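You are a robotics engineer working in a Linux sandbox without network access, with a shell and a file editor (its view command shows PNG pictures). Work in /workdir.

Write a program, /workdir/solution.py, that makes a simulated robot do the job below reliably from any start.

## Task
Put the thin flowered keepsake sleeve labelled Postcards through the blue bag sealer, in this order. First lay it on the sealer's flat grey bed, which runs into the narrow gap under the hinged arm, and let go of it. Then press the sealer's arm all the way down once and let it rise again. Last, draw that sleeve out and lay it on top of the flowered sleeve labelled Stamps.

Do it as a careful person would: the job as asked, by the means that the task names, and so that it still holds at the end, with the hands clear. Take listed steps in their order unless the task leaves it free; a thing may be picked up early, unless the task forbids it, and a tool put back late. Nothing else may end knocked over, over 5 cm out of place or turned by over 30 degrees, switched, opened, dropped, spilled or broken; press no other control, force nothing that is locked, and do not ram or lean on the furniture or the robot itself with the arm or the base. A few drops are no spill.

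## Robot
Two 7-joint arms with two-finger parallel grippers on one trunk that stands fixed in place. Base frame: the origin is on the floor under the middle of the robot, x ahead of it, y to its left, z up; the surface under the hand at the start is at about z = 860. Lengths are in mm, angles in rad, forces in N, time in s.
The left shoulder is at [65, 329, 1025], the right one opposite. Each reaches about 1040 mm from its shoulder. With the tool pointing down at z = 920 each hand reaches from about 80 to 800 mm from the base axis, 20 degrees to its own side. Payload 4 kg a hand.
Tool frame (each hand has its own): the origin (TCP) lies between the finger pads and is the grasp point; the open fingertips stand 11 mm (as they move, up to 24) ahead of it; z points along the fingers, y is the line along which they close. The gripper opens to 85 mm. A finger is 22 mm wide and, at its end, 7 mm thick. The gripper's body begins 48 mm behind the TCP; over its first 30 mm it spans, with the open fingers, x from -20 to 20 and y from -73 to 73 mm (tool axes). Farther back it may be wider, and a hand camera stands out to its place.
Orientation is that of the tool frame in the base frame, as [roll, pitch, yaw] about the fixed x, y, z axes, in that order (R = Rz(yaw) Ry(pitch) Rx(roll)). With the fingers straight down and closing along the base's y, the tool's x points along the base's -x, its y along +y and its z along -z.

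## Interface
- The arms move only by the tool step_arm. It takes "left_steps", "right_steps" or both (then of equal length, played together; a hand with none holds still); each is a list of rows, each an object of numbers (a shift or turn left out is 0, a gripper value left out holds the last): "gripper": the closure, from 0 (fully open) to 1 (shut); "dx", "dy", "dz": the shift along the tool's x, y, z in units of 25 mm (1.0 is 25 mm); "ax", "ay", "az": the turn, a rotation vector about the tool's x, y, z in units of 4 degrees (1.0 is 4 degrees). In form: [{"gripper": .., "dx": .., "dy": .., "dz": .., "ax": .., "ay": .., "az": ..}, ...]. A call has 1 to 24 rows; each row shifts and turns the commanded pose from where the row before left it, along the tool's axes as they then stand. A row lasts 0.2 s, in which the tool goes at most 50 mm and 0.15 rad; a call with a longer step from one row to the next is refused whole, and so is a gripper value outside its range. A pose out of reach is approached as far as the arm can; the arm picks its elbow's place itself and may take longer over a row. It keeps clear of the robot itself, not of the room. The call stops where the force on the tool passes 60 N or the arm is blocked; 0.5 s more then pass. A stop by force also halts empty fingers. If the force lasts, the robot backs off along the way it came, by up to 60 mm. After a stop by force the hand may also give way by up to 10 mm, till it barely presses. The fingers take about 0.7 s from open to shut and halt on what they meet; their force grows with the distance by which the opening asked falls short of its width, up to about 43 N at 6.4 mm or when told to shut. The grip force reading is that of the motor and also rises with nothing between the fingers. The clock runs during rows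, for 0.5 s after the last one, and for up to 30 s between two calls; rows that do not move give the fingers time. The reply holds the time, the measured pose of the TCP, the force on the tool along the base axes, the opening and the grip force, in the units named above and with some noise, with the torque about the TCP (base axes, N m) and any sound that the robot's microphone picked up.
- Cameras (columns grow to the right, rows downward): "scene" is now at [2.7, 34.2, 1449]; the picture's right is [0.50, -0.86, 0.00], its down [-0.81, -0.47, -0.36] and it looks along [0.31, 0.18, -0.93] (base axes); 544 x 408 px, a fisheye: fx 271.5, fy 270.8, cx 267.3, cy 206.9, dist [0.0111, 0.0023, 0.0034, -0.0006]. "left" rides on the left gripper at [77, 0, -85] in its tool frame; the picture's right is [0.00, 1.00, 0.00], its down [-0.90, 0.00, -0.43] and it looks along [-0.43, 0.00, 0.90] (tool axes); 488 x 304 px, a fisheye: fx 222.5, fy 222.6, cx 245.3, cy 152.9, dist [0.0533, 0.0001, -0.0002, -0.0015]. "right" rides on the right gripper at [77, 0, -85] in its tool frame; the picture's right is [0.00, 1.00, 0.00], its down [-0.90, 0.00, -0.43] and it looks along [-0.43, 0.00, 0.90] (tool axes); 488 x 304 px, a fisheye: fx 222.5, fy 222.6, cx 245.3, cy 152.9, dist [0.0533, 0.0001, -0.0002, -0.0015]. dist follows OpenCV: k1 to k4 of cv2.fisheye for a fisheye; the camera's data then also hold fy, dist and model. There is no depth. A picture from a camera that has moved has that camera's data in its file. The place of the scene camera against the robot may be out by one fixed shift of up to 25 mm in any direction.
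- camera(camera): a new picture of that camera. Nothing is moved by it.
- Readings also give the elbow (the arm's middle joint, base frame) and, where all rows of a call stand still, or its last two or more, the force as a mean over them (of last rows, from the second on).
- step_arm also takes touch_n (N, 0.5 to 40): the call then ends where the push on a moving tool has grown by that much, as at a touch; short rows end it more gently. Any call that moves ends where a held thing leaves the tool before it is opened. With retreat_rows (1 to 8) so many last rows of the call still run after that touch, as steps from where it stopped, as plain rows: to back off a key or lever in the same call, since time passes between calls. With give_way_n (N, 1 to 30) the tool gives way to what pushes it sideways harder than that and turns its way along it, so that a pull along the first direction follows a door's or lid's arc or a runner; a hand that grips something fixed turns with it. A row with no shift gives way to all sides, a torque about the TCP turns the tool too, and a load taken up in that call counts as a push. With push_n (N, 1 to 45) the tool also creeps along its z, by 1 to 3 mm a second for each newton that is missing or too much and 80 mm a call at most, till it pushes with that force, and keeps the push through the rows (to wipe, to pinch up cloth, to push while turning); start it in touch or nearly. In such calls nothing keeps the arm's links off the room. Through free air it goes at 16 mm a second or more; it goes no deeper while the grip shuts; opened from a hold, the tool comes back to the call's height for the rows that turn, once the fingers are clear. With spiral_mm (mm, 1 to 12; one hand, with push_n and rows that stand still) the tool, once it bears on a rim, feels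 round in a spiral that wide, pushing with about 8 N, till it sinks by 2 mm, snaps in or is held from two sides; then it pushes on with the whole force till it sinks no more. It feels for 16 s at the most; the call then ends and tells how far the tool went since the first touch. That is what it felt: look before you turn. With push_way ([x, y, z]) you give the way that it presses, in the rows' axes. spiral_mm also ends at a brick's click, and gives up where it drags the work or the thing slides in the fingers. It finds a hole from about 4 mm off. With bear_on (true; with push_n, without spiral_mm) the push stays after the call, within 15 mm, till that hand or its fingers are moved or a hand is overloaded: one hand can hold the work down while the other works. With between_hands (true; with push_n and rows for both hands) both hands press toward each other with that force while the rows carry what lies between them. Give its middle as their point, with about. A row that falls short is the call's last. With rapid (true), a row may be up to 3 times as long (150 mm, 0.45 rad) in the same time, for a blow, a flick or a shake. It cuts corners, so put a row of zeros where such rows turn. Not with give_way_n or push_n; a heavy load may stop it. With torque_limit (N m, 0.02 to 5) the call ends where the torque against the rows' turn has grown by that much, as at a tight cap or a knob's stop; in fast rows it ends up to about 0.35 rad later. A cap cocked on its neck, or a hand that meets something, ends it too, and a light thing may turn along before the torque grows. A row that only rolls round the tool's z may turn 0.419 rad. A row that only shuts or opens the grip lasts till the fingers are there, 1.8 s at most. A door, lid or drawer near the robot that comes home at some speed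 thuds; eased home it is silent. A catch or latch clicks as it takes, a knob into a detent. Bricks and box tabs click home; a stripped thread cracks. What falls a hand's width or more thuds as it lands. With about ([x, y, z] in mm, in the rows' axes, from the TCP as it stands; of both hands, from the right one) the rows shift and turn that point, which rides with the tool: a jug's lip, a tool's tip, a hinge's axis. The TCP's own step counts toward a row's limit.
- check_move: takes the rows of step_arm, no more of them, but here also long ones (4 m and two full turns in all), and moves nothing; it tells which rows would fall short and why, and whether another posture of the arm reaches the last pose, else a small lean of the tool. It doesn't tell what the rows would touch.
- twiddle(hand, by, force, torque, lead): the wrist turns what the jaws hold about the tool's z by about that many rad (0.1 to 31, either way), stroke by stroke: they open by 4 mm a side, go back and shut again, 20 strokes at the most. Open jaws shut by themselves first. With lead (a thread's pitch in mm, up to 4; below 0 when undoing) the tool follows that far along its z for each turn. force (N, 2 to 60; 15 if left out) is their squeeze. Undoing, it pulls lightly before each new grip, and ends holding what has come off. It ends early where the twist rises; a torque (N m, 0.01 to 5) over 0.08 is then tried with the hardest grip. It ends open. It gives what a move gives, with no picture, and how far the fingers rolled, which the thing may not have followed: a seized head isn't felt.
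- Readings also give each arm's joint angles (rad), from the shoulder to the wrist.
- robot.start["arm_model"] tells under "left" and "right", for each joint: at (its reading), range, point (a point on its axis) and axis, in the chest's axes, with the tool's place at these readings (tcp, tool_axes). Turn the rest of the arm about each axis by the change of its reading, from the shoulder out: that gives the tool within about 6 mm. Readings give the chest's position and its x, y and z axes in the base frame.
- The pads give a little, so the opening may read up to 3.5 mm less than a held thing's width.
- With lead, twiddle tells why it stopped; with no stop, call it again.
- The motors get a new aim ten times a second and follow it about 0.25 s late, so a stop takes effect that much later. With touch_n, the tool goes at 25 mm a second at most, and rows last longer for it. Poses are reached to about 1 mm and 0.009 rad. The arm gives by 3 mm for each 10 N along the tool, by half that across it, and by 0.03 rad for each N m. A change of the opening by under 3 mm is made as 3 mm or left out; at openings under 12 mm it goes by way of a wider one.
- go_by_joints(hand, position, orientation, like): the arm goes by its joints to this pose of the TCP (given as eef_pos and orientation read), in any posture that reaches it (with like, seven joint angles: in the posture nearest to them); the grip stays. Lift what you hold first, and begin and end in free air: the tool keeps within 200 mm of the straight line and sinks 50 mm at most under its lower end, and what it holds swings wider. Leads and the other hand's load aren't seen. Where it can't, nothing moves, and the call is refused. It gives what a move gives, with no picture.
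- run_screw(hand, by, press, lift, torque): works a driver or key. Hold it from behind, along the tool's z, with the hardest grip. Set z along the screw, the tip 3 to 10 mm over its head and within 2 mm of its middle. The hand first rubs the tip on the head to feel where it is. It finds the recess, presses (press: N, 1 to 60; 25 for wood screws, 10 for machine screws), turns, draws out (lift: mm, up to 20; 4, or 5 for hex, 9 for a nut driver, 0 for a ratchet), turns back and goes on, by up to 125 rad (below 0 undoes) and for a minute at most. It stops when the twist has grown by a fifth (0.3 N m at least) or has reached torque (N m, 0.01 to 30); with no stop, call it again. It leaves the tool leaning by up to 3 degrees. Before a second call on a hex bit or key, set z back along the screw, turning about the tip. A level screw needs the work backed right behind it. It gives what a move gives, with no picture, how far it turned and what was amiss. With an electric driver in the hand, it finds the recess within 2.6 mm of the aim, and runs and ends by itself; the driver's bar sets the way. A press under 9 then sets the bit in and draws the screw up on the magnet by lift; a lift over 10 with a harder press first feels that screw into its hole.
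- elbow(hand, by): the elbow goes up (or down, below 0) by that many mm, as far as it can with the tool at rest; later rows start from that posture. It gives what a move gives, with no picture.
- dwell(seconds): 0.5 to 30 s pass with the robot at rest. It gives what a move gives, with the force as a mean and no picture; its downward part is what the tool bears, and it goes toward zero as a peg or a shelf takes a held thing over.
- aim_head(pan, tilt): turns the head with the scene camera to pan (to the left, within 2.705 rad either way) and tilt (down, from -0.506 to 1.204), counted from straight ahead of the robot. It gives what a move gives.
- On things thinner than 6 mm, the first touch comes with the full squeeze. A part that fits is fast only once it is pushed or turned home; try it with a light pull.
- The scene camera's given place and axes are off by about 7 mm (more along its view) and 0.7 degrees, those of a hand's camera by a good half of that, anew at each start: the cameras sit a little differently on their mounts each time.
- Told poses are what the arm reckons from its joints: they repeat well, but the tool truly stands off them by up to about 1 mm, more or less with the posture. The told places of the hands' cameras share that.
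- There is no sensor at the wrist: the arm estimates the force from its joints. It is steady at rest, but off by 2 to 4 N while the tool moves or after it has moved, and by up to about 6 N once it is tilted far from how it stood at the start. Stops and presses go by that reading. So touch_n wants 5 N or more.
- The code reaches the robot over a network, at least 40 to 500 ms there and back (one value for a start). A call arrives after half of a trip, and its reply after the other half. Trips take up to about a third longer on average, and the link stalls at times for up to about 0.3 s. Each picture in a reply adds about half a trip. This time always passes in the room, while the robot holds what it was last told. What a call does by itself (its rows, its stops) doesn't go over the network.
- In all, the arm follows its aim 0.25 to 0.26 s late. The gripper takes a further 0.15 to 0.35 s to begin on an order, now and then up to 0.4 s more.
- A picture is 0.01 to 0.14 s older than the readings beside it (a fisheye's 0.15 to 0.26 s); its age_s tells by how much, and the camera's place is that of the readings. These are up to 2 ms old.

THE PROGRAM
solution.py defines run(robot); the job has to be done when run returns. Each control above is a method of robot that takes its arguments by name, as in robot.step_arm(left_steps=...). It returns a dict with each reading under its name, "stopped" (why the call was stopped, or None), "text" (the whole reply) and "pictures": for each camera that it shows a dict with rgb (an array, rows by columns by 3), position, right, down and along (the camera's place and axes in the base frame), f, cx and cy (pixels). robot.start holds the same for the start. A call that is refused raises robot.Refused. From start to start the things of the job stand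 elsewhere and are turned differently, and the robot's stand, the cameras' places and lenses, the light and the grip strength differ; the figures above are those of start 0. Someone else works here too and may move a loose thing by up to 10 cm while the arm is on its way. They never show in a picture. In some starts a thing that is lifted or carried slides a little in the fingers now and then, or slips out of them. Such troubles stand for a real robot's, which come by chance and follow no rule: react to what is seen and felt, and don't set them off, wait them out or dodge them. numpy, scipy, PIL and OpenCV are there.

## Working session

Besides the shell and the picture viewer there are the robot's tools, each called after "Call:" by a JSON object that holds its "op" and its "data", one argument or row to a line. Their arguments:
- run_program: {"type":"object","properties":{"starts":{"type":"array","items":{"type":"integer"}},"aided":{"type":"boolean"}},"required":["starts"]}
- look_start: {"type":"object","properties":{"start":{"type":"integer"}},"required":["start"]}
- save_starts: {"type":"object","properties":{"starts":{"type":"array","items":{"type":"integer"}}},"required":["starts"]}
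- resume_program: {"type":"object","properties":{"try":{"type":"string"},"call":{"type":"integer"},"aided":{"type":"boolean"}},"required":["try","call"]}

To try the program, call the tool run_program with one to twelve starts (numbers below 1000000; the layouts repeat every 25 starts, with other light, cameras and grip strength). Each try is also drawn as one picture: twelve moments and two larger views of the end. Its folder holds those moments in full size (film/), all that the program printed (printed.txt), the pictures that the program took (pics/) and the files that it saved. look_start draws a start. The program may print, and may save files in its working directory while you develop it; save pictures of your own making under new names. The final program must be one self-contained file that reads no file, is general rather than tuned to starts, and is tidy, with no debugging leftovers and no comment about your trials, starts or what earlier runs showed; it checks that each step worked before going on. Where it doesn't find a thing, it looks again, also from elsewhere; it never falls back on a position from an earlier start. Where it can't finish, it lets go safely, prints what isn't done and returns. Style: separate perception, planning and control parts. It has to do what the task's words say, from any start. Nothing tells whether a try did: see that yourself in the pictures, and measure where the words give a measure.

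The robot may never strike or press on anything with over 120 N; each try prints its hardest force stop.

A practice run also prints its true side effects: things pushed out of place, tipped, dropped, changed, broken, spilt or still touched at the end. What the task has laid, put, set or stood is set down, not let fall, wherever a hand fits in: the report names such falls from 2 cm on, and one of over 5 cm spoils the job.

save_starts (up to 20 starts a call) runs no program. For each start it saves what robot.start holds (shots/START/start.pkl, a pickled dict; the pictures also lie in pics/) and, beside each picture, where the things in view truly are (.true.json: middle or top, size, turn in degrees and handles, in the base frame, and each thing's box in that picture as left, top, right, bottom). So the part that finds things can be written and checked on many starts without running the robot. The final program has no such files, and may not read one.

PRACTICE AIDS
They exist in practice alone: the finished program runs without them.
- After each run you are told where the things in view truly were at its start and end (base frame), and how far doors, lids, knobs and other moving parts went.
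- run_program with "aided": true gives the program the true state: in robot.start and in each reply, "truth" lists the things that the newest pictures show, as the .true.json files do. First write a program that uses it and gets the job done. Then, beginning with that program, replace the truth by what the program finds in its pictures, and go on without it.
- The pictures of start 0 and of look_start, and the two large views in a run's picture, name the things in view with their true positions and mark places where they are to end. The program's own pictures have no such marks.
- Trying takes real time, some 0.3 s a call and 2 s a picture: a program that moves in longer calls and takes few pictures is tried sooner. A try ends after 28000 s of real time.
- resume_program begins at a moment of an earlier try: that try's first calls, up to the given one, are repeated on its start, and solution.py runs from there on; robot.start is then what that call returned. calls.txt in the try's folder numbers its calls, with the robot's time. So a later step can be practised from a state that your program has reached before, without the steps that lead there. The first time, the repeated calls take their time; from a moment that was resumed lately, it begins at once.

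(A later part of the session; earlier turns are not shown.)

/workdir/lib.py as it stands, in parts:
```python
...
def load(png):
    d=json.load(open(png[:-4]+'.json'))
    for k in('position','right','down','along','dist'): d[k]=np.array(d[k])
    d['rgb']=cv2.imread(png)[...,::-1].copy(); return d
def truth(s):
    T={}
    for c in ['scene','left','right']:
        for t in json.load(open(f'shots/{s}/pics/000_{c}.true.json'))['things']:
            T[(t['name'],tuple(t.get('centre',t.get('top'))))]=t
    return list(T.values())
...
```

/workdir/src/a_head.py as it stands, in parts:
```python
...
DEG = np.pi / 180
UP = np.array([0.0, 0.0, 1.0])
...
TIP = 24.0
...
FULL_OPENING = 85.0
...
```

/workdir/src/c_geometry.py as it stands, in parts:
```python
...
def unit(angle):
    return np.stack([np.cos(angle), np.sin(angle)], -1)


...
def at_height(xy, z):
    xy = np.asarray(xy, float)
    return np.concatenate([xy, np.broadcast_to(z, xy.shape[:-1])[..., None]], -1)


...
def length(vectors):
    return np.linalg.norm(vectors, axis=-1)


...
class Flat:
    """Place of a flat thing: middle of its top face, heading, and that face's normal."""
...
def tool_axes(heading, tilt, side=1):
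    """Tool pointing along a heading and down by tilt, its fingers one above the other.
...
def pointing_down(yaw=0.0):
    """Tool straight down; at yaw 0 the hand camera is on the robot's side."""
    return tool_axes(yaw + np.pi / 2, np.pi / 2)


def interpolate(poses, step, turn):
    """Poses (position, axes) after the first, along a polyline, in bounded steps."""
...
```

```bash
cd /workdir; cat src/d_perception.py; head -c 1500 src/prints.py; cat kin.py base.py
```

```text
# ---------------------------------------------------------------------------
# Perception
# ---------------------------------------------------------------------------

CELL = 4.0


def colour_features(rgb):
    """Log brightness, redness and yellowness: light and colour cast only add constants."""
    mix = np.array([[0.1, 0.3, 0.1], [1.2, -1.2, 0.0], [0.0, 1.0, -1.0]], np.float32)
    return np.log(np.asarray(rgb, np.float32) + 4) @ mix.T


def blur(image, cells):
    return cv2.GaussianBlur(np.asarray(image, np.float32), (0, 0), cells)


class View:
    """A fisheye picture that can be read at points of the base frame."""

    def __init__(self, picture, shift=0.0):
        self.picture = picture
        self.position = np.asarray(picture["position"], float) + shift
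        self.axes = np.column_stack([picture["right"], picture["down"], picture["along"]])
        self.rgb = blur(picture["rgb"], 0.7)

    def pixels(self, points):
        picture = self.picture
        local = (points - self.position) @ self.axes
        radius = length(local[..., :2]) + 1e-9
        angle = np.arctan2(radius, local[..., 2])
        bent = angle * np.polyval([*picture["dist"][::-1], 1.0], np.minimum(angle, 1.4) ** 2)
        scale = (bent / radius)[..., None] * [picture["f"], picture["fy"]]
        return (local[..., :2] * scale + [picture["cx"], picture["cy"]]).astype(np.float32)

    def colours(self, points):
        """Colours at a grid of points; black where the picture doesn't reach."""
        return cv2.remap(self.rgb, self.pixels(points), None, cv2.INTER_LINEAR)

    def on_plane(self, point, z):
        """Where the line of sight through a point meets a level plane."""
        sight = point - self.position
        return (self.position + sight * (z - self.position[2]) / sight[2])[:2]


class Pattern:
    """The look of a flat face, which can be searched for and fitted in views."""

    WINDOW = 3.0  # cells over which looks are compared

    def __init__(self, points, rgb):
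        self.points = at_height(points, 0.0)
        self.rgb = np.asarray(rgb, np.float32)
        self.reach = length(points).max()

    def find(self, view, heights, centre, radius, tries=2):
        """Best fit (place, score) with its middle near centre, at about one of the heights."""
        guesses = sorted((guess for z in heights for guess in self._guesses(view, z, centre, radius, tries)),
                         key=lambda guess: -guess[0])
        return max((self.fit(view, place) for _, place in guesses[:tries + 1]), key=lambda fit: fit[1])

    def _guesses(self, view, z, centre, radius, count):
        """Peaks of the colour correlation over shifts and turns in a level plane."""
        cell = self.reach / 18
        span = np.arange(-20, 21) * cell
        steps = np.arange(-int(radius / cell) - 20, int(radius / cell) + 21) * cell
        places = grid(steps, steps) + centre
        rgb = view.colours(at_height(places, z))
        image = self._detail(colour_features(rgb)[..., 1:], rgb.max(-1) > 12, 0.6, 12 / cell)
        image = np.tanh(image / 0.15)
        model = colour_features(self.rgb)[..., 1:]
        model = np.tanh(self._detail(model, np.ones(model.shape[:2], bool), 0.6 * cell / CELL, 12 / CELL) / 0.15)
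        first, last = self.points[0, 0, :2], self.points[-1, -1, :2]
        yaws = np.arange(0, 360, 7.5) * DEG
        scores = []
        for yaw in yaws:
            cells = (turned(grid(span, span), -yaw) - first) / (last - first) * (np.array(model.shape[:2]) - 1)
            kernel = cv2.remap(model, cells[..., ::-1].astype(np.float32), None, cv2.INTER_LINEAR)
            scores.append(cv2.matchTemplate(image, kernel, cv2.TM_CCORR) / (kernel ** 2).sum())
        best, best_yaw, places = np.max(scores, 0), yaws[np.argmax(scores, 0)], places[20:-20, 20:-20]
        for _ in range(count):
            peak = np.unravel_index(best.argmax(), best.shape)
            yield best[peak], Flat(places[peak], best_yaw[peak], z)
            best = np.where(length(places - places[peak]) < 30, -1.0, best)

    @staticmethod
    def _detail(features, seen, fine, coarse):
        """Band-passed features; what wasn't seen counts for nothing."""
        weight = seen.astype(np.float32)

        def mean(cells):
            return blur(features * weight[..., None], cells) / (blur(weight, cells)[..., None] + 1e-4)
        return (mean(fine) - mean(coarse)) * weight[..., None]

    def _compare(self, view, middle, axes, fine):
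        """Details of picture and model, and their local gain and correlation."""
        rgb = view.colours(self.points @ axes.T + middle)
        seen = rgb.max(-1) > 12
        image = self._detail(colour_features(rgb), seen, fine, self.WINDOW + fine)
        model = self._detail(colour_features(self.rgb), seen, fine, self.WINDOW + fine)
        both, of_image, of_model = (blur((a * b).sum(-1), self.WINDOW)
                                    for a, b in ((image, model), (image, image), (model, model)))
        return image, model, both / (of_model + 1e-5), both / np.sqrt(of_image * of_model + 1e-8)

    def fit(self, view, guess, level=False):
        """Refine a place in all six freedoms, or in its plane alone.

        Returns the place and a score, the share of the face that was recognised.
        Hidden parts correlate badly and so drop out of the fit.
        """
        middle, axes = at_height(guess.xy, guess.z), guess.axes
        for index, fine in enumerate([2.0] * 6 + [1.2] * 8 + [0.7] * 8):
            image, model, gain, match = self._compare(view, middle, axes, fine)
            error = image - np.clip(gain, 0.4, 1.6)[..., None] * model
            weight = np.clip(match, 0.02, 1) ** 4 / (1 + (error ** 2).sum(-1) / 0.08 ** 2)
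            sight = self.points - (view.position - middle) @ axes
            slope = np.stack(np.gradient(image, CELL, axis=(0, 1)), -1)
            freedoms = [0, 1, 5] if level or index < 3 else [0, 1, 2, 3, 4, 5]
            columns = []
            for shift, twist in np.eye(6).reshape(6, 2, 3)[freedoms]:
                motion = shift + np.cross(twist / self.reach, self.points)
                apparent = motion[..., :2] - motion[..., 2:] * sight[..., :2] / sight[..., 2:]
                columns.append((slope * apparent[:, :, None]).sum(-1).ravel())
            jacobian = np.column_stack(columns)
            weighted = jacobian.T * np.repeat(weight.ravel(), 3)
            change = np.zeros(6)
            change[freedoms] = -np.linalg.solve(weighted @ jacobian + 1e-5 * np.eye(len(freedoms)),
                                                weighted @ error.ravel())
            change *= min(1.3, 8 / (np.abs(change).max() + 1e-9))
            middle = middle + axes @ change[:3]
            axes = axes @ Rotation.from_rotvec(change[3:] / self.reach).as_matrix()
        _, _, gain, match = self._compare(view, middle, axes, 0.7)
        whole = self._detail(colour_features(self.rgb), np.ones(match.shape, bool), 0.7, self.WINDOW + 0.7)
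        contrast = (whole ** 2).sum(-1)
        score = contrast[(match > 0.8) & (gain > 0.3)].sum() / contrast.sum()
        return Flat(middle[:2], np.arctan2(axes[1, 0], axes[0, 0]), middle[2], tuple(axes[:, 2])), score


def sleeve_pattern(label):
    rgb = np.array([[INKS[mark] for mark in row] for row in PRINTS[label].split()])[::-1].swapaxes(0, 1)
    xs, ys = (((np.arange(count) + 0.5) / count * 2 - 1) * half for count, half in zip(rgb.shape, SLEEVE_HALF))
    return Pattern(grid(xs, ys), rgb)


def sealer_pattern():
    """The sealer's level top with the wood beside it, about the sealer's origin."""
    points = grid(np.arange(-222, 30, CELL), np.arange(-154, 166, CELL))
    wood, blue, grey = (135, 100, 68), (71, 83, 98), (111, 107, 103)
    rgb = np.full(points.shape[:2] + (3,), wood, float)
    for box, colour in ((BED, grey), (BODY, blue), ((-6, 6, -125, 135), (107, 82, 57))):
        share = np.clip(0.5 - outside(points, box) / CELL, 0, 1)[..., None]
        rgb += share * (colour - rgb)
    return Pattern(points, rgb)


def find_desk_edge(view, centre, hidden):
    """The desk's front edge near centre, as a frame whose x points into the desk, or None.

    It is the line along which wood colour most steadily sets in; hidden lists
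    sleeves that may lie across it.
    """
    xs, ys = np.arange(-170, 170, 1.0), np.arange(-260, 261, 8.0)
    best = (0.0, None)
    for yaw in np.arange(-12, 12.1, 0.5) * DEG:
        frame = Flat(centre, yaw)
        points = frame.to_base(grid(xs, ys))
        rgb = view.colours(at_height(points, DESK_Z))
        warmth = rgb[..., 0] * 1.0 - rgb[..., 2] * 0.5
        usable = rgb.max(-1) > 12
        for sleeve in hidden:
            usable &= outside(sleeve.to_local(points), SLEEVE_BOX) > 8
        usable = usable[4:] & usable[:-4]
        rise = np.where(usable, np.clip((warmth[4:] - warmth[:-4]) / np.percentile(warmth, 75), -0.5, 0.5), 0)
        strength = rise.sum(1) / np.maximum(usable.sum(1), 25)
        if strength.max() > best[0]:
            best = (strength.max(), Flat(frame.to_base([xs[strength.argmax() + 2], 0.0]), yaw))
    return best[1] if best[0] > 0.15 else None
PRINTS = {
    POSTCARDS: """
        ================================================
        =.....................................==========
        =..............................:r:::..==========
        =.............::.............:rrrrrr:.==========
        =...........:rrr:::..........rrrrrrrrr==========
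        =.:###.....rrrrrrrr:.bb......rrrrrrorr==========
        =..:::.....rrrrrrrrrr:bbb....rrrrroorr==========
        =...##.....rrrrrrrrrrr:bb...:rrrrrrrrr==========
        =..::......rrrrrroorr::bb::..::rrrrrrr==========
        =..::......rrrrrroorr#bbb......:rrrrrr==========
        =..::.......:rrrrrr:::bb........rrrrrr==========
        =..:#......:::#:##:bbbb........:rrrrrr==========
        =..#::...::::...:bbbbbbb......rrrrrrr:==========
        =..:::::::....bbbbbb:bbb.....:rrr#rrrr==========
        =.:##::.....bbbbbbb:obbb::::..rrroorrr==========
        =####:::::::bbbbbbb::bbb:.....rrrorrrr==========
        =####:::::::bbbo:bbbbbbbb.....rrrrrrrr==========
        =::##:##::::bbb:bbbbbbb::.....::rrrrrr==========
        =.::#::::#::bbbbbbb:bbbb#:......:::rrr==========
        =..::......::bbbbb:rr:bbb:........:rrr==========
        =..:#:.......:#bb:rrrr#bbbb........rrr==========
        =..::.........rrbbrror:bbbbb.......:rr==========
        =.:::..:.......:rrrrrrro:bb.......b:rr==========
        =.:##:..:........::rr::o:bb.....:bbbb:==========
        =..::.......bb...bbbbbbbbbbb....bbbbbb==========
        =.:::.....bbbbb.bbbbbbbbbbb.....bb::bimport numpy as np,pickle
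from scipy.spatial.transform import Rotation as Rot
def rod(a,t):
    K=np.array([[0,-a[2],a[1]],[a[2],0,-a[0]],[-a[1],a[0],0]])
    return np.eye(3)+np.sin(t)*K+(1-np.cos(t))*K@K
class Kin:
    def __init__(s,start,hand):
        m=start['arm_model'][hand]
        C=np.array(start['chest axes']).T;c=np.array(start['chest position'])
        s.at=np.array(m['at']);s.rng=np.array(m['range'])
        s.pt=np.array(m['point'])@C.T+c;s.ax=np.array(m['axis'])@C.T
        s.ax/=np.linalg.norm(s.ax,axis=1)[:,None]
        s.tcp=C@m['tcp']+c;s.R=C@np.array(m['tool_axes']).T
    def fk(s,q):
        R=np.eye(3);t=np.zeros(3);P=[];A=[]
        for i in range(7):
            P.append(R@s.pt[i]+t);A.append(R@s.ax[i])
            Ri=rod(s.ax[i],q[i]-s.at[i]);t=R@(s.pt[i]-Ri@s.pt[i])+t;R=R@Ri
        return R@s.tcp+t,R@s.R,np.array(P),np.array(A)
    def ik(s,p,R,q,n=60):
        q=np.array(q,float)
        for _ in range(n):
            p0,R0,P,A=s.fk(q)
            e=np.r_[(p-p0)/300,Rot.from_matrix(R@R0.T).as_rotvec()]
            if np.abs(e).max()<1e-3: return q
            J=np.vstack([np.cross(A,p0-P).T/300,A.T])
            d=J.T@np.linalg.solve(J@J.T+1e-3*np.eye(6),e)
            q=np.clip(q+d*min(1,0.4/np.abs(d).max()),s.rng[:,0]+.03,s.rng[:,1]-.03)
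        return None
def side(h,t,flip):
    h,t=np.radians([h,t])
    z=np.array([np.cos(h)*np.cos(t),np.sin(h)*np.cos(t),-np.sin(t)])
    x=np.array([-np.sin(h),np.cos(h),0])*flip
    return np.c_[x,np.cross(z,x),z]
def aik(hand,p,R,psi):
    sg=1 if hand=='left' else -1
    S=np.array([60,330.*sg,1025]);a,b=420.8,314.3
    W=np.array(p)-309.5*R[:,2];d=np.linalg.norm(W-S);u=(W-S)/d
    n0=np.array([0,0,1.])-u*u[2];n0/=np.linalg.norm(n0);n1=np.cross(n0,u)*sg
    A=np.arccos((a*a+d*d-b*b)/(2*a*d));psi=np.radians(psi)
    z=u*np.cos(A)+(n0*np.cos(psi)+n1*np.sin(psi))*np.sin(A);f=(W-S-a*z)/b
    y=np.cross(z,f);y/=np.linalg.norm(y)
    e1=Rot.from_matrix(np.c_[np.cross(y,z),y,z]).as_euler('ZYZ')
    e2=Rot.from_matrix(np.c_[np.cross(y,f),y,f].T@R@np.diag([-1.,-1,1])).as_euler('ZYZ')
    return np.r_[e1,np.arccos(z@f),e2]*[-sg,1,sg,1,sg,1,sg]
np.set_printoptions(precision=2,suppress=True,linewidth=170)
def down(yaw=0,pitch=0):
    return Rot.from_euler('z',yaw,degrees=True).as_matrix()@Rot.from_euler('y',pitch,degrees=True).as_matrix()@np.diag([-1.,1,-1])
class Arm:
    def __init__(s,robot,h,S):
        s.r=robot;s.h=h;s.S=S
    def pose(s):
        d=s.S['last'];return np.array(d[s.h+'_eef_pos']),Rot.from_euler('xyz',d[s.h+'_orientation']).as_matrix()
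    def rows(s,p1,R1,v=40,w=0.13):
        p,R=s.pose();p1=np.array(p1,float)
        if R1 is None:R1=R
        rv=Rot.from_matrix(R.T@R1).as_rotvec()
        n=int(max(1,np.ceil(np.linalg.norm(p1-p)/v),np.ceil(np.linalg.norm(rv)/w)))
        out=[]
        for i in range(n):
            d=R.T@(p1-p)/n/25;a=np.degrees(rv/n)/4
            out.append(dict(zip(('dx','dy','dz','ax','ay','az'),map(float,np.r_[d,a]))));R=R@Rot.from_rotvec(rv/n).as_matrix()
        return out
    def rep(s,d,tag=''):
        s.S['last']=d;h=s.h
        print(tag,h,d['time_s'],d[h+'_eef_pos'],d[h+'_orientation'],'F',d[h+'_wrist_force'],'T',d[h+'_ft_torque'],'w',d[h+'_gripper_width'],d[h+'_finger_force'],'q',np.array(d[h+'_joint angles']),d['stopped'],d.get('sound',''))
        return d
    def step(s,rows,tag='',**k):
        return s.rep(s.r.step_arm(**{s.h+'_steps':rows},**k),tag)
    def go(s,p,R=None,v=40,w=0.13,g=None,**k):
        rows=s.rows(p,R,v,w)
        if g is not None: rows[0]['gripper']=g
        for i in range(0,len(rows),24):
            d=s.step(rows[i:i+24],'go%s'%np.round(p,1),**k)
            if d['stopped']:break
        return d
    def by(s,d,**k): return s.go(s.pose()[0]+d,**k)
    def grip(s,g): return s.step([{'gripper':g},{},{}],'grip')
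    def pic(s,c=None):
        c=c or s.h;return s.r.camera(camera=c)['pictures'][c]
    def joints(s,p,R,like=None):
        k={} if like is None else {'like':list(map(float,like))}
        return s.rep(s.r.go_by_joints(hand=s.h,position=list(map(float,p)),orientation=list(map(float,Rot.from_matrix(R).as_euler('xyz'))),**k),'joints')
def arms(robot):
    S={'last':robot.start};return Arm(robot,'left',S),Arm(robot,'right',S)
def tr(robot,c='scene'):
    d=robot.camera(camera=c)
    T=[t for t in d['truth']] if isinstance(d['truth'],list) else d['truth']['things']
    for t in T:
        if t['name']=='keepsake sleeve':print('   TRUTH',t['centre'],t['yaw'],t['tilt'],t['foot_top_z'])
        if t['name']=='bag sealer arm':print('   TRUTH arm',t['now'])
    return T
def chk(A,poses):
    p,R=A.pose();rows=[]
    for p1,R1 in poses:
        p1=np.array(p1,float)
        rows.append(dict(zip(('dx','dy','dz','ax','ay','az'),map(float,np.r_[R.T@(p1-p)/25,np.degrees(Rot.from_matrix(R.T@R1).as_rotvec())/4]))));p,R=p1,R1
    return A.r.check_move(**{A.h+'_steps':rows})
def sl(robot,near):
    d=robot.camera(camera='scene')
    t=min([t for t in d['truth'] if t['name']=='keepsake sleeve'],key=lambda t:np.linalg.norm(np.array(t['centre'][:2])-near[:2]))
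    print('   TRUTH',t['centre'],t['yaw'],t['tilt'],t['foot_top_z']);return t
```

```bash
cd /workdir; cat reach.py lib.py tp.py last.sh mont.py; ls runs keep v | head -100
```

```text
import numpy as np
from scipy.spatial.transform import Rotation as Rot
from kin import side
PSI=np.radians(np.arange(-75,76,7.5))
def segd(A,B,C,D,n=8):
    t=np.linspace(0,1,n)[:,None,None,None];P=A+(B-A)*t
    C=np.array(C,float);D=np.array(D,float);s=np.clip((P-C)@(D-C)/((D-C)@(D-C)),0,1)
    return np.linalg.norm(P-C-s[...,None]*(D-C),axis=-1).min(0)
def margins(hand,p,R):
    sg=1 if hand=='left' else -1
    S=np.array([60,330.*sg,1025]);a,b=420.8,314.3
    p=p[:,None];zt=R[:,None,:,2];W=p-309.5*zt;d=np.linalg.norm(W-S,axis=-1,keepdims=True);u=(W-S)/d
    n0=np.array([0,0,1.])-u*u[...,2:];n0/=np.linalg.norm(n0,axis=-1,keepdims=True);n1=np.cross(n0,u)*sg
    A=np.arccos(np.clip((a*a+d*d-b*b)/(2*a*d),-1,1))
    z=u*np.cos(A)+(n0*np.cos(PSI)[:,None]+n1*np.sin(PSI)[:,None])*np.sin(A);E=S+a*z;f=(W-E)/b
    q6=np.arccos(np.clip((f*zt).sum(-1),-1,1))
    W=W+0*E;p=p+0*E
    m=[(2.04-q6)*200,(d[...,0]-245)+0*q6,730-d[...,0]+0*q6,E[...,2]-1000]
    for C,D,r in(([-62,0,700],[-62,0,1500],27),([-30,0,1500],[0,0,1475],55),([60,-330*sg,700],[60,-330*sg,1400],52)):
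        m+=[segd(S+0*E,E,C,D)-r-48,segd(E,W,C,D)-r-45,segd(W,p-80*zt,C,D)-r-42]
    C,D=[60,330*sg,700],[60,330*sg,1030]
    m+=[segd(W,p-80*zt,C,D)-50-42,segd(p+24*zt,p-80*zt,C,D)-50-22]
    return np.min(m,0)
H=np.arange(-180,180,5)
def win(hand,fp,t,th=10):
    R=np.array([side(h,t,1) for h in H]);p=np.array([fp(h) if callable(fp) else fp for h in H],float)
    ok=margins(hand,p,R).max(1)>th
    e=np.flatnonzero(np.diff(np.r_[0,ok,0]))
    return ' '.join(f'[{H[i]},{H[j-1]}]' for i,j in zip(e[::2],e[1::2]))
if __name__=='__main__':
  for ex in(150,250):
    print('edge',ex)
    for y in(0,50,100,150,200,250):
        p=[ex-28,y,878];print(' table',y,'L',win('left',p,4),' R',win('right',p,4))
    for y in(0,100,200,300):
        p=[ex+82,y,928];print(' bedfront',y,'L',win('left',p,4),' R',win('right',p,4))
    for y in (-60,40,250,350):
      for dx in(110,210):
        p=[ex+dx,y,928];print(' bedside',dx,y,'L',win('left',p,4),' R',win('right',p,4))
  for c in[(256,-158),(258,-125),(279,-354),(330,-182),(416,-195),(488,-185),(535,-143),(264,-251)]:
    for t,z in((13,910),(38,890)):
        fp=lambda h:[c[0]-90*np.cos(np.radians(h)),c[1]-90*np.sin(np.radians(h)),z]
        print(' stamps',c,t,'L',win('left',fp,t),' R',win('right',fp,t))
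import numpy as np, cv2, pickle, json
from scipy.spatial.transform import Rotation as Rot
def project(pic,P):
    P=np.asarray(P,float)-pic['position']
    x,y,z=P@pic['right'],P@pic['down'],P@pic['along']
    r=np.hypot(x,y)+1e-9; th=np.arctan2(r,z); k=pic['dist']; t2=th*th
    d=th*(1+t2*(k[0]+t2*(k[1]+t2*(k[2]+t2*k[3]))))
    return np.stack([pic['cx']+pic['f']*d*x/r,pic['cy']+pic['fy']*d*y/r],-1)
def ray(pic,uv):
    uv=np.asarray(uv,float)
    x=(uv[...,0]-pic['cx'])/pic['f'];y=(uv[...,1]-pic['cy'])/pic['fy']
    d=np.hypot(x,y)+1e-12;th=d.copy();k=pic['dist']
    for _ in range(20):
        t2=th*th; th=d/(1+t2*(k[0]+t2*(k[1]+t2*(k[2]+t2*k[3]))))
    s=np.sin(th)/d
    return (x*s)[...,None]*np.array(pic['right'])+(y*s)[...,None]*np.array(pic['down'])+np.cos(th)[...,None]*np.array(pic['along'])
def hit(pic,uv,z):
    r=ray(pic,uv);p=np.array(pic['position'])
    return p+r*((z-p[2])/r[...,2])[...,None]
def ortho(pic,z,x0,x1,y0,y1,s=1.0):
    xs=np.arange(x1,x0,-s);ys=np.arange(y1,y0,-s)
    X,Y=np.meshgrid(xs,ys,indexing='ij')
    uv=project(pic,np.stack([X,Y,np.full_like(X,z)],-1).astype(float)).astype(np.float32)
    return cv2.remap(pic['rgb'],uv[...,0],uv[...,1],cv2.INTER_CUBIC)
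def grid(im,x0,x1,y0,y1,s,step=50):
    im=im.copy()
    for x in range(int(np.ceil(x0/step))*step,x1,step):
        r=int(round((x1-x)/s)); im[min(r,im.shape[0]-1),::4]=(0,255,0); cv2.putText(im,str(x),(2,r-2),0,0.4,(255,255,0))
    for y in range(int(np.ceil(y0/step))*step,y1,step):
        c=int(round((y1-y)/s)); im[::4,min(c,im.shape[1]-1)]=(0,255,0); cv2.putText(im,str(y),(c+2,12),0,0.4,(255,255,0))
    return im
def load(png):
    d=json.load(open(png[:-4]+'.json'))
    for k in('position','right','down','along','dist'): d[k]=np.array(d[k])
    d['rgb']=cv2.imread(png)[...,::-1].copy(); return d
def truth(s):
    T={}
    for c in ['scene','left','right']:
        for t in json.load(open(f'shots/{s}/pics/000_{c}.true.json'))['things']:
            T[(t['name'],tuple(t.get('centre',t.get('top'))))]=t
    return list(T.values())
def save(f,rgb): cv2.imwrite(f,rgb[...,::-1])
import time,sys
from sol import *
import lib
PP={POSTCARDS:sleeve_pattern(POSTCARDS),STAMPS:sleeve_pattern(STAMPS)};SP=sealer_pattern()
def fmt(f,s,xy,yaw,z,v):
    d=v.on_plane(at_height(f.xy,f.z),z)-xy
    return f'{s:.2f} d({d[0]:5.1f},{d[1]:5.1f}) z{f.z-z:5.1f} y{wrap(f.yaw-yaw)/DEG:5.1f} t{f.tilt/DEG:4.1f}'
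t0=time.time()
for s in range(25):
    T=lib.truth(s);S=sorted([t for t in T if t['name']=='keepsake sleeve'],key=lambda t:-t['centre'][1])
    bed=np.array([t for t in T if t['name']=='bag sealer bed'][0]['top'][:2])+[70,0]
    for c in sys.argv[1:]:
        v=View(lib.load(f'shots/{s}/pics/000_{c}.png'));o=[]
        for n,t in zip(PP,S):
            f,sc=PP[n].find(v,[863],np.array([380,0.]),450);o.append(fmt(f,sc,t['centre'][:2],(t['yaw']+90)*DEG,863,v))
        f,sc=SP.find(v,[910],np.array([450,0.]),450);o.append(fmt(f,sc,bed,0,910,v))
        e=find_desk_edge(v,np.array(S[0]['centre'][:2]),[Flat(np.array(S[0]['centre'][:2]),(S[0]['yaw']+90)*DEG)])
        print(s,c[0],' | '.join(o),None if e is None else (round(e.xy[0]-bed[0]+310),round(e.yaw/DEG,1)))
print(time.time()-t0)
cat $(ls -d runs/* | tail -1)/printed.txt | cut -c1-${1:-210}
import sys,cv2,numpy as np
def mont(files,out,cols=3,scale=1.0):
    ims=[cv2.imread(f) if isinstance(f,str) else f for f in files]
    ims=[cv2.resize(i,None,fx=scale,fy=scale,interpolation=cv2.INTER_CUBIC) for i in ims]
    h=max(i.shape[0] for i in ims);w=max(i.shape[1] for i in ims)
    rows=(len(ims)+cols-1)//cols
    M=np.zeros((rows*h,cols*w,3),np.uint8)
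    for k,i in enumerate(ims):
        if isinstance(files[k],str): cv2.putText(i,'/'.join(files[k].split('/')[-3:]).replace('/pics',''),(3,12),0,0.4,(0,255,255),1)
        M[k//cols*h:k//cols*h+i.shape[0],k%cols*w:k%cols*w+i.shape[1]]=i
    cv2.imwrite(out,M)
if __name__=='__main__':
    mont(sys.argv[4:],sys.argv[1],int(sys.argv[2]),float(sys.argv[3]))
keep:
005_left.json
005_left.png
010_left.json
010_left.png
014_left.json
014_left.png

runs:
003_start6
004_start6
005_start6
006_start6
007_start21
008_start21

v:
a.png
b.png
c.png
```

View /workdir/start0/pics/000_scene.png

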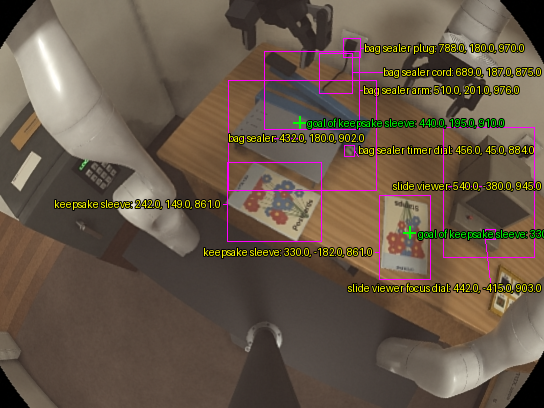

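```bash
cd /workdir; cat e1.py; ls runs/008_start21 runs/008_start21/*| head -60; cat runs/008_start21/printed.txt | cut -c1-250; python -c "
import lib,json
for t in lib.truth(0): print(json.dumps(t))
"; nproc; free -g
```

```text
def run(robot):
    L,R=arms(robot)
    Arm.rep=lambda s,d,tag='':(s.S.update(last=d),d)[1]
    R.joints([300,-620,1150],down(-60),aik('right',[300,-620,1150],down(-60),0))
    L.go([215,117,1100],down(0));L.go([225,117,950],down(0));L.pic();L.go([215,117,1100],down(0))
    L.go([440,-195,1100],down(0));L.go([450,-195,950],down(-6));L.pic();L.go([440,-195,1100],down(0))
    L.go([370,145,1120],down(0));L.pic()
runs/008_start21/calls.txt
runs/008_start21/film.png
runs/008_start21/printed.txt
runs/008_start21/solution.py

runs/008_start21:
calls.txt
film
film.png
pics
printed.txt
solution.py

runs/008_start21/film:
00_0s.png
01_0s.png
02_6s.png
03_6s.png
04_6s.png
05_12s.png
06_12s.png
07_20s.png
08_20s.png
09_20s.png
10_24s.png
11_24s.png

runs/008_start21/pics:
000_left.json
000_left.png
000_right.json
000_right.png
000_scene.json
000_scene.png
005_left.json
005_left.png
010_left.json
010_left.png
014_left.json
014_left.png
{"name": "keepsake sleeve", "centre": [242.0, 149.0, 861.0], "size": [130.0, 190.0, 3.0], "yaw": 1.0, "tilt": 0, "foot_top_z": [860.0, 863.0], "box": [304, -66, 441, 39]}
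{"name": "bag sealer bed", "top": [440.0, 195.0, 910.0], "size": [200.0, 200.0], "yaw": 90.0}
{"name": "bag sealer arm", "centre": [510.0, 201.0, 976.0], "moves": "turns", "axis": [-1.0, 0.0, 0.0], "pivot": [510.0, 40.0, 935.0], "now": -0.0, "shut_open": [0.0, 16.0], "box": [325, 138, 491, 202]}
{"name": "keepsake sleeve", "centre": [330.0, -182.0, 861.0], "size": [130.0, 190.0, 3.0], "yaw": 109.0, "tilt": 0, "foot_top_z": [860.0, 863.0], "box": [97, -46, 229, 98]}
{"name": "bag sealer timer dial", "centre": [456.0, 45.0, 884.0], "handles": [[449.0, 45.0, 884.0]], "moves": "turns", "axis": [1.0, 0.0, 0.0], "pivot": [465.0, 45.0, 884.0], "now": 0.0, "shut_open": [0.0, 120.0], "box": [303, 96, 318, 112]}
{"name": "bag sealer", "centre": [432.0, 180.0, 902.0], "size": [320.0, 245.0, 85.0], "yaw": -90.0, "tilt": 0, "foot_top_z": [860.0, 945.0], "box": [284, 4, 473, 166]}
{"name": "slide viewer power switch", "centre": [445.0, -330.0, 909.0], "moves": "turns", "axis": [0.0, 1.0, 0.0], "pivot": [450.0, -330.0, 895.0], "now": -0.0, "shut_open": [0.0, 40.0], "box": [78, 104, 90, 110]}
{"name": "slide viewer", "centre": [540.0, -380.0, 945.0], "size": [180.0, 240.0, 170.0], "yaw": -90.0, "tilt": 0, "foot_top_z": [860.0, 1030.0], "box": [-4, 82, 143, 253]}
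{"name": "bag sealer cord", "centre": [689.0, 187.0, 875.0], "corners": [[555.0, 180.0, 875.0], [555.0, 180.0, 875.0], [777.0, 179.0, 897.0], [777.0, 181.0, 919.0]], "top_z": 940.0, "box": [357, 165, 367, 206]}
{"name": "bag sealer plug", "centre": [788.0, 180.0, 970.0], "size": [36.0, 40.0, 43.0], "yaw": -90.0, "tilt": 90, "foot_top_z": [950.0, 990.0], "box": [344, 264, 364, 284]}
{"name": "slide viewer focus dial", "centre": [442.0, -415.0, 903.0], "handles": [[442.0, -415.0, 911.0]], "moves": "turns", "axis": [0.0, 0.0, -1.0], "pivot": [442.0, -415.0, 895.0], "now": 0.0, "shut_open": [0.0, 180.0], "box": [43, 100, 60, 116]}
2
               total        used        free      shared  buff/cache   available
Mem:               3           0           3           0           0           3
Swap:              0           0           0
```

```bash
cd /workdir; python -c "
import pickle,numpy as np
np.set_printoptions(precision=3,suppress=True,linewidth=170)
s=pickle.load(open('shots/0/start.pkl','rb'))
print(s.keys())
for h in('left','right'):
  m=s['arm_model'][h]
  for k,v in m.items(): print(h,k,np.array(v).tolist())
import lib
for i in range(25):
  s=pickle.load(open(f'shots/{i}/start.pkl','rb'))
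  T=lib.truth(i);S=sorted([t for t in T if t['name']=='keepsake sleeve'],key=lambda t:-t['centre'][1])
  bed=[t for t in T if t['name']=='bag sealer bed'][0]['top']
  sv=[(t['name'],t['centre'][:2],t['size'],t['yaw']) for t in T if 'size' in t and 'centre' in t and t['name'] not in('keepsake sleeve','bag sealer','bag sealer plug')]
  print(i,'strip',bed[0]+70,bed[1],'P',S[0]['centre'][:2],S[0]['yaw'],'S',S[1]['centre'][:2],S[1]['yaw'],sv[:1],np.round(s['left_eef_pos']),np.round(s['right_eef_pos']))
"
```

```text
dict_keys(['stopped', 'text', 'time_s', 'left_eef_pos', 'left_orientation', 'left_wrist_force', 'left_ft_torque', 'left_gripper_width', 'left_finger_force', 'left_joint angles', 'left_elbow', 'right_eef_pos', 'right_orientation', 'right_wrist_force', 'right_ft_torque', 'right_gripper_width', 'right_finger_force', 'right_joint angles', 'right_elbow', 'chest position', 'chest axes', 'head pan, tilt', 'pictures', 'arm_model'])
left at [1.7736, -0.16441, 1.08682, 1.39277, 0.14888, 1.81968, 2.48762]
left range [[-3.05433, 3.05433], [-2.19911, 2.19911], [-3.05433, 3.05433], [0.03491, 2.53073], [-3.05433, 3.05433], [-2.04204, 2.04204], [-3.05433, 3.05433]]
left point [[60.0, 330.0, -128.4], [65.3, 328.9, 0.0], [78.4, 361.4, 207.5], [81.4, 390.2, 416.0], [237.4, 262.5, 469.0], [318.7, 199.9, 495.4], [318.9, 199.3, 327.9]]
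left axis [[0.0, 0.0, -1.0], [0.9795, -0.2013, 0.0], [0.033, 0.1603, 0.9865], [0.6315, 0.7617, -0.1449], [0.7682, -0.5895, 0.2496], [0.6091, 0.7931, -0.0013], [0.0018, -0.0031, -1.0]]
left slides [False, False, False, False, False, False, False]
left tcp [319.2, 198.8, 185.9]
left tool_axes [[-1.0, 0.0009, -0.0019], [0.0009, 1.0, -0.0031], [0.0018, -0.0031, -1.0]]
right at [0.55676, 0.42883, -0.09547, 0.99414, 0.03997, 1.7202, 2.50437]
right range [[-3.05433, 3.05433], [-2.19911, 2.19911], [-3.05433, 3.05433], [0.03491, 2.53073], [-3.05433, 3.05433], [-2.04204, 2.04204], [-3.05433, 3.05433]]
right point [[60.0, -330.0, -128.4], [62.8, -334.6, 0.0], [140.5, -293.7, 191.3], [210.9, -242.4, 382.9], [372.7, -114.6, 414.2], [456.7, -52.1, 430.0], [456.6, -52.0, 262.5]]
right axis [[0.0, 0.0, 1.0], [-0.5285, 0.8489, 0.0], [-0.353, -0.2197, -0.9095], [-0.5996, 0.7993, 0.0396], [-0.7945, -0.5887, -0.1489], [-0.5953, 0.8035, 0.0001], [0.0001, -0.0001, 1.0]]
right slides [False, False, False, False, False, False, False]
right tcp [456.6, -52.0, 120.5]
right tool_axes [[-1.0, -0.0005, 0.0001], [-0.0005, 1.0, 0.0001], [-0.0001, 0.0001, -1.0]]
0 strip 510.0 195.0 P [242.0, 149.0] 1.0 S [330.0, -182.0] 109.0 [('slide viewer', [540.0, -380.0], [180.0, 240.0, 170.0], -90.0)] [ 319.  199. 1211.] [ 457.  -52. 1145.]
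1 strip 460.0 95.0 P [190.0, 68.0] -180.0 S [306.0, -199.0] 98.0 [('small carton', [620.0, -120.0], [220.0, 200.0, 120.0], -89.0)] [ 350.  141. 1186.] [ 341. -158. 1221.]
2 strip 460.0 145.0 P [190.0, 117.0] -180.0 S [393.0, -226.0] 101.0 [('small carton', [620.0, -70.0], [220.0, 200.0, 120.0], -89.0)] [ 335.  172. 1175.] [ 352. -132. 1226.]
3 strip 460.0 95.0 P [200.0, 136.0] -173.0 S [334.0, -272.0] 76.0 [('slide viewer', [490.0, -480.0], [180.0, 240.0, 170.0], -90.0)] [ 347.  146. 1225.] [ 433. -153. 1146.]
4 strip 510.0 145.0 P [250.0, 151.0] -9.0 S [279.0, -354.0] 40.0 [] [ 426.  172. 1145.] [ 351. -134. 1227.]
5 strip 460.0 145.0 P [190.0, 117.0] -180.0 S [488.0, -185.0] 23.0 [('slide viewer', [490.0, -430.0], [180.0, 240.0, 170.0], -90.0)] [ 412.  204. 1146.] [ 353. -129. 1189.]
6 strip 510.0 145.0 P [240.0, 117.0] -180.0 S [487.0, -171.0] 11.0 [('slide viewer', [540.0, -430.0], [180.0, 240.0, 170.0], -90.0)] [ 335.  172. 1213.] [ 357. -117. 1145.]
7 strip 510.0 145.0 P [240.0, 117.0] -180.0 S [284.0, -244.0] 115.0 [] [ 376.  264. 1179.] [ 351. -136. 1216.]
8 strip 460.0 145.0 P [190.0, 117.0] -180.0 S [374.0, -200.0] 95.0 [('small carton', [620.0, -70.0], [220.0, 200.0, 120.0], -89.0)] [ 332.  176. 1203.] [ 371.  -65. 1186.]
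9 strip 460.0 195.0 P [191.0, 76.0] -178.0 S [256.0, -158.0] 116.0 [] [ 299.  229. 1240.] [ 374.  -43. 1255.]
10 strip 510.0 145.0 P [240.0, 117.0] -180.0 S [287.0, -372.0] -18.0 [('slide viewer', [540.0, -430.0], [180.0, 240.0, 170.0], -90.0)] [ 337.  166. 1214.] [ 349. -140. 1196.]
11 strip 510.0 145.0 P [240.0, 117.0] -180.0 S [292.0, -258.0] -36.0 [('slide viewer', [540.0, -430.0], [180.0, 240.0, 170.0], -90.0)] [ 415.  199. 1145.] [ 353. -129. 1189.]
12 strip 510.0 195.0 P [240.0, 167.0] -180.0 S [359.0, -125.0] -112.0 [('slide viewer', [540.0, -380.0], [180.0, 240.0, 170.0], -90.0)] [ 399.  369. 1146.] [ 370.  -71. 1146.]
13 strip 510.0 195.0 P [240.0, 167.0] -180.0 S [464.0, -111.0] -14.0 [('slide viewer', [540.0, -380.0], [180.0, 240.0, 170.0], -90.0)] [ 375.  267. 1190.] [ 459.  -31. 1145.]
14 strip 460.0 195.0 P [190.0, 168.0] -180.0 S [399.0, -153.0] 69.0 [] [ 312.  210. 1234.] [ 376.  -14. 1177.]
15 strip 560.0 145.0 P [305.0, 132.0] -5.0 S [535.0, -143.0] 78.0 [] [ 301.  225. 1219.] [ 364.  -96. 1145.]
16 strip 510.0 145.0 P [246.0, 160.0] -174.0 S [295.0, -198.0] -154.0 [('slide viewer', [540.0, -430.0], [180.0, 240.0, 170.0], -90.0)] [ 309.  215. 1218.] [ 361. -105. 1145.]
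17 strip 460.0 145.0 P [190.0, 117.0] -180.0 S [280.0, -270.0] 175.0 [('slide viewer', [490.0, -430.0], [180.0, 240.0, 170.0], -90.0)] [ 330.  179. 1221.] [ 359. -112. 1146.]
18 strip 460.0 195.0 P [190.0, 167.0] -180.0 S [258.0, -125.0] 141.0 [('slide viewer', [490.0, -380.0], [180.0, 240.0, 170.0], -90.0)] [ 429.  395. 1145.] [ 374.  -42. 1146.]
19 strip 510.0 145.0 P [244.0, 224.0] 5.0 S [430.0, -195.0] 137.0 [('slide viewer', [540.0, -430.0], [180.0, 240.0, 170.0], -90.0)] [ 371.  272. 1198.] [ 363. -100. 1169.]
20 strip 510.0 145.0 P [242.0, 157.0] -179.0 S [401.0, -197.0] 86.0 [('slide viewer', [540.0, -430.0], [180.0, 240.0, 170.0], -90.0)] [ 334.  172. 1215.] [ 364.  -94. 1146.]
21 strip 460.0 145.0 P [190.0, 117.0] -180.0 S [416.0, -195.0] 174.0 [('slide viewer', [490.0, -430.0], [180.0, 240.0, 170.0], -90.0)] [ 334.  173. 1185.] [ 368.  -79. 1145.]
22 strip 460.0 145.0 P [207.0, 144.0] -173.0 S [264.0, -251.0] 11.0 [('slide viewer', [490.0, -430.0], [180.0, 240.0, 170.0], -90.0)] [ 375.  267. 1199.] [ 365.  -90. 1145.]
23 strip 460.0 145.0 P [190.0, 117.0] -180.0 S [248.0, -177.0] -164.0 [('slide viewer', [490.0, -430.0], [180.0, 240.0, 170.0], -90.0)] [ 397.  233. 1183.] [ 370.  -70. 1146.]
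24 strip 510.0 195.0 P [240.0, 167.0] -180.0 S [479.0, -127.0] 28.0 [('slide viewer', [540.0, -380.0], [180.0, 240.0, 170.0], -90.0)] [ 279.  252. 1255.] [ 370.  -63. 1145.]
```

```bash
cd /workdir; cat runs/005_start6/solution.py | sed -n '/^def run/,$p'; echo ----; cat runs/007_start21/solution.py | sed -n '/^def run/,$p'; cat runs/007_start21/printed.txt | cut -c1-230 | head -60
```

```text
def run(robot):
    L,R=arms(robot)
    d=robot.aim_head(pan=0.0,tilt=1.2)
    R.go([380,-450,1200],down(0))
    L.go([240,117,960],down(0),g=1)
    L.go([240,117,895],down(0))
    d=L.go([240,117,870],down(0),v=2,touch_n=5)
    L.by([0,0,-2.5])
    L.by([0,-250,0],v=15);sl(robot,L.pose()[0])
    L.by([60,0,0],v=10);t=sl(robot,L.pose()[0])
    L.go(L.pose()[0],down(45),w=.08);t=sl(robot,L.pose()[0])
    L.go(L.pose()[0],down(0),w=.08);t=sl(robot,L.pose()[0])
    for g,dep in [(0.6,3),(0.45,3),(0.3,3),(0.45,5)]:
        print('=====',g,dep)
        L.by([0,0,15])
        L.go([*t['centre'][:2],895],down(0),g=g)
        L.by([0,0,-25],v=2,touch_n=5)
        L.by([0,0,-dep])
        L.go(L.pose()[0],down(60),w=.08);t=sl(robot,L.pose()[0])
        L.go(L.pose()[0],down(0),w=.08);t=sl(robot,L.pose()[0])
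    L.by([0,0,100])
----
def run(robot):
    L,R=arms(robot)
    Arm.rep=lambda s,d,tag='':(s.S.update(last=d),d)[1]
    R.joints([300,-620,1150],down(-60),aik('right',[300,-620,1150],down(-60),0))
    L.go([215,117,1100],down(0));L.go([225,117,950],down(0));L.pic();L.go([215,117,1100],down(0))
    L.go([440,-195,1100],down(0));L.go([450,-195,950],down(-6));L.pic();L.go([440,-195,1100],down(0))
    L.go([370,145,1120],down(0));L.pic()
    L.go([460,237,1120],down(0),g=1);L.go([460,237,1075],down(0))
    d=L.by([0,0,-40],v=2,touch_n=5);print(d['left_eef_pos'],d['left_wrist_force'],d['stopped'])
    for i in range(22):
        d=L.by([0,1.2,-7] if i<8 else [0,0.2,-3],v=4)
        T=[t for t in robot.camera(camera='scene')['truth'] if t['name']=='bag sealer arm'] if i>6 or i==0 else []
        print(d['left_eef_pos'],d['left_wrist_force'],[t['now'] for t in T],d['text'].split('head pan')[1][24:],[k for k in d if k not in robot.start][1:])
        if d['left_wrist_force'][2]>38:break
    d=L.step([{}]*15);print([k for k in d if k not in robot.start])
    d=L.by([0,-15,130],v=10);print(d['stopped'],[k for k in d if k not in robot.start]);L.pic('scene')
[460.1, 237.2, 1051.6] [-0.2, -1.8, 2.8] stopped in row 15 (left hand): the force on the tool changed by as much as was asked; the commanded pose now lies on the row's line, as far along as the tool got
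[460.4, 239.2, 1045.4] [-0.6, 0.1, 5.9] [1.3]  []
[460.2, 240.5, 1039.2] [0.2, 0.0, 6.5] []  []
[460.2, 242.1, 1031.9] [0.1, 0.0, 7.3] []  []
[460.2, 243.4, 1025.5] [0.1, 2.0, 7.2] []  []
[460.2, 244.8, 1018.9] [-0.6, 2.1, 7.7] []  []
[460.2, 245.9, 1011.8] [-1.0, 1.2, 8.1] []  []
[460.3, 247.1, 1004.8] [-0.4, 2.5, 9.0] []  []
[460.2, 248.3, 997.6] [-1.2, 2.9, 9.1] [11.9]  []
[460.1, 248.7, 995.1] [-1.2, 2.0, 8.8] [12.4]  []
[460.4, 249.0, 992.6] [-0.6, 2.0, 9.0] [13.0]  []
[460.2, 249.3, 989.4] [-1.7, 2.2, 9.7] [13.7]  []
[460.4, 249.5, 986.6] [-3.4, 3.6, 9.7] [14.4]  []
[460.3, 250.0, 984.0] [-1.9, 3.1, 10.4] [15.0]  []
[460.3, 250.1, 980.6] [-2.4, 4.3, 10.5] [15.6] heard: thud ['heard']
[460.4, 250.1, 978.9] [-2.8, 4.5, 14.5] [16.0]  []
[460.4, 250.2, 978.9] [-4.2, 3.6, 20.2] [16.0]  []
[460.4, 250.2, 978.9] [-3.0, 3.9, 26.4] [16.0]  []
[460.3, 250.2, 978.9] [-3.6, 4.8, 32.6] [16.0]  []
[460.3, 250.1, 978.8] [-4.4, 5.9, 39.2] [16.0]  []
['left_mean force', 'right_mean force', "left joints allow a turn about the tool's z of"]
None ["left joints allow a turn about the tool's z of"]
```

```bash
cd /workdir; cat > src/f_control.py <<'EOF'


# ---------------------------------------------------------------------------
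# Control
# ---------------------------------------------------------------------------

class Trouble(Exception):
    """A step didn't have the effect that it should."""


class Arm:
    """One arm and its gripper; aim is the pose that was last commanded."""

    MOST_ROWS = 24

    def __init__(self, robot, side):
        self.robot, self.side = robot, side
        self.reply = robot.start
        self.aim = self.pose

    def read(self, name):
        return np.asarray(self.reply[f"{self.side}_{name}"], float)

    @property
    def pose(self):
        return self.read("eef_pos"), Rotation.from_euler("xyz", self.read("orientation")).as_matrix()

    def rows(self, poses):
        rows = []
        for (p0, r0), (p1, r1) in zip([self.aim] + poses, poses):
            values = np.r_[(p1 - p0) @ r0 / 25, Rotation.from_matrix(r0.T @ r1).as_rotvec() / (4 * DEG)]
            rows.append(dict(zip(("dx", "dy", "dz", "ax", "ay", "az"), values.tolist())))
        return rows

    def settle(self, reply, poses, slack):
        """Take note of where a call along these poses has left the arm."""
        self.reply = reply
        position, axes = self.pose
        if reply["stopped"]:
            self.aim = position, min(poses, key=lambda pose: length(pose[0] - position))[1]
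            return
        self.aim = poses[-1]
        if length(position - self.aim[0]) > slack or Rotation.from_matrix(axes.T @ self.aim[1]).magnitude() > 0.06:
            raise Trouble(f"the {self.side} arm fell short of its aim")

    def play(self, poses, openings=None, slack=8.0, **options):
        """Run one row for each pose; returns why it was stopped, or None."""
        for first in range(0, len(poses), self.MOST_ROWS):
            part = poses[first:first + self.MOST_ROWS]
            rows = self.rows(part)
            for row, opening in zip(rows, () if openings is None else openings[first:]):
                row["gripper"] = float(1 - opening / FULL_OPENING)
            self.settle(self.robot.step_arm(**{f"{self.side}_steps": rows}, **options), part, slack)
            if self.reply["stopped"]:
                return self.reply["stopped"]
        return None

    def move(self, *poses, step=30.0, turn=0.12, **options):
        stopped = self.play(interpolate([self.aim, *poses], step, turn), **options)
        if stopped:
            raise Trouble(f"the {self.side} arm was {stopped}")

    def shifted(self, shift):
        return self.aim[0] + shift, self.aim[1]

    def feel(self, pose, force, step=2.0):
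        """Go toward a pose until something is touched; returns whether it was."""
        return bool(self.play(interpolate([self.aim, pose], step, 0.05), touch_n=force))

    def grip(self, *openings):
        self.play([self.aim] * (len(openings) + 3), openings)

    def swing(self, pose, like):
        """Go through free air by the joints, into the posture nearest to like."""
        reply = self.robot.go_by_joints(hand=self.side, position=pose[0].tolist(), like=like.tolist(),
                                        orientation=Rotation.from_matrix(pose[1]).as_euler("xyz").tolist())
        self.settle(reply, [pose], 8.0)
        if reply["stopped"]:
            raise Trouble(f"the {self.side} arm was {reply['stopped']}")


def move_together(paths):
    """Play equally long lists of poses, one for each arm, in one call."""
    robot = next(iter(paths)).robot
    reply = robot.step_arm(**{f"{arm.side}_steps": arm.rows(poses) for arm, poses in paths.items()})
    for arm, poses in paths.items():
        arm.settle(reply, poses, 8.0)
    if reply["stopped"]:
        raise Trouble(f"the arms were {reply['stopped']}")
EOF
cat > x1.py <<'EOF'
np.set_printoptions(precision=1,suppress=True,linewidth=170)
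def aik(hand,p,R,psi):
    sg=1 if hand=='left' else -1
    S=np.array([60,330.*sg,1025]);a,b=420.8,314.3
    W=np.array(p)-309.5*R[:,2];d=np.linalg.norm(W-S);u=(W-S)/d
    n0=np.array([0,0,1.])-u*u[2];n0/=np.linalg.norm(n0);n1=np.cross(n0,u)*sg
    A=np.arccos((a*a+d*d-b*b)/(2*a*d));psi=np.radians(psi)
    z=u*np.cos(A)+(n0*np.cos(psi)+n1*np.sin(psi))*np.sin(A);f=(W-S-a*z)/b
    y=np.cross(z,f);y/=np.linalg.norm(y)
    e1=Rotation.from_matrix(np.c_[np.cross(y,z),y,z]).as_euler('ZYZ')
    e2=Rotation.from_matrix(np.c_[np.cross(y,f),y,f].T@R@np.diag([-1.,-1,1])).as_euler('ZYZ')
    return np.r_[e1,np.arccos(z@f),e2]*[-sg,1,sg,1,sg,1,sg]
def V(*a): return np.array(a,float)
def truth(robot,tag=''):
    T=robot.camera(camera='scene')['truth']
    S=[t for t in T if t['name']=='keepsake sleeve']
    print('TRUTH',tag,[(t['centre'],t['yaw']+90,t['tilt']) for t in S],[(t['centre'],t['yaw']) for t in T if t['name']=='bag sealer'],[t['now'] for t in T if t['name']=='bag sealer arm'])
    S.sort(key=lambda t:-t['centre'][1])
    return [Flat(V(*t['centre'][:2]),(t['yaw']+90)*DEG,t['foot_top_z'][1]) for t in S]
def show(a,tag): print(tag,a.reply['time_s'],a.read('eef_pos'),a.aim[0],'F',a.read('wrist_force'),'w',a.read('gripper_width'),np.round(a.read('joint angles'),2).tolist(),a.reply['stopped'],a.reply.get('heard'))
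def sw(a,p,R,psi=0): a.swing((p,R),aik(a.side,p,R,psi));show(a,'swing')
def touch(a,xy,z,R):
    tip=at_height(xy,z)-TIP*R[:,2]
    a.move((tip+100*UP,R));a.move((tip+10*UP,R));print(a.feel((tip-8*UP,R),5));show(a,'touch');a.move(a.shifted(-2.5*UP));show(a,'pressed')
def slide(a,xy,z,d):
    touch(a,xy,z,pointing_down());a.move(a.shifted(at_height(d,0)),step=10);show(a,'slid');a.move(a.shifted(100*UP))
EOF
cat > x2.py <<'EOF'
def run(robot):
    L,R=Arm(robot,'left'),Arm(robot,'right')
    robot.aim_head(pan=0.0,tilt=1.2)
    sw(R,V(300,-620,1150),pointing_down(-60*DEG))
    sw(L,V(260,117,1100),pointing_down());L.grip(0)
    E,B=200,145
    slide(L,V(265,117),863,V(-17,60))
    P=truth(robot)[0]
    h=60*DEG;u=at_height(unit(h),0)
    tcp=at_height(P.xy+V(-50,-80),885);ax=tool_axes(h,6*DEG)
    L.move(L.shifted(100*UP));L.grip(66)
    sw(L,tcp-55*u+200*UP,tool_axes(h,60*DEG),-20)
    sw(L,tcp-55*u+90*UP,tool_axes(h,20*DEG),-40)
    L.move((tcp-55*u,ax),step=15);show(L,'before')
    print(L.feel((tcp,ax),10,5));show(L,'at')
    L.grip(50,34,17,0,0,0,0);show(L,'shut');truth(robot)
    h2=55*DEG
    t2=V(E+110-29,B-70,935)
    L.move(L.shifted(65*UP),(t2+15*UP,tool_axes(h2,6*DEG)),(t2,tool_axes(h2,6*DEG)),step=12);show(L,'over bed');truth(robot)
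    L.grip(10,18,26,34,42,50,58,66,66);show(L,'open');truth(robot)
    L.move(L.shifted(-55*at_height(unit(h2),0)),step=12)
    L.move((L.aim[0]+90*UP,tool_axes(h2,20*DEG)),(L.aim[0]+200*UP+V(50,50,0),tool_axes(h2,60*DEG)));show(L,'up')
    sw(L,V(E+160,B,1110),pointing_down());L.grip(0)
    P=truth(robot)[0]
    slide(L,P.xy+V(25,0),913,V(E+310-135,B)-P.xy)
    truth(robot)
EOF
cat > xb.sh <<'EOF'
cat src/a_head.py src/prints.py src/c_geometry.py src/d_perception.py src/f_control.py x1.py $1 > solution.py
EOF
sh xb.sh x2.py; python -c "import solution"
```

```text
(no output)
```

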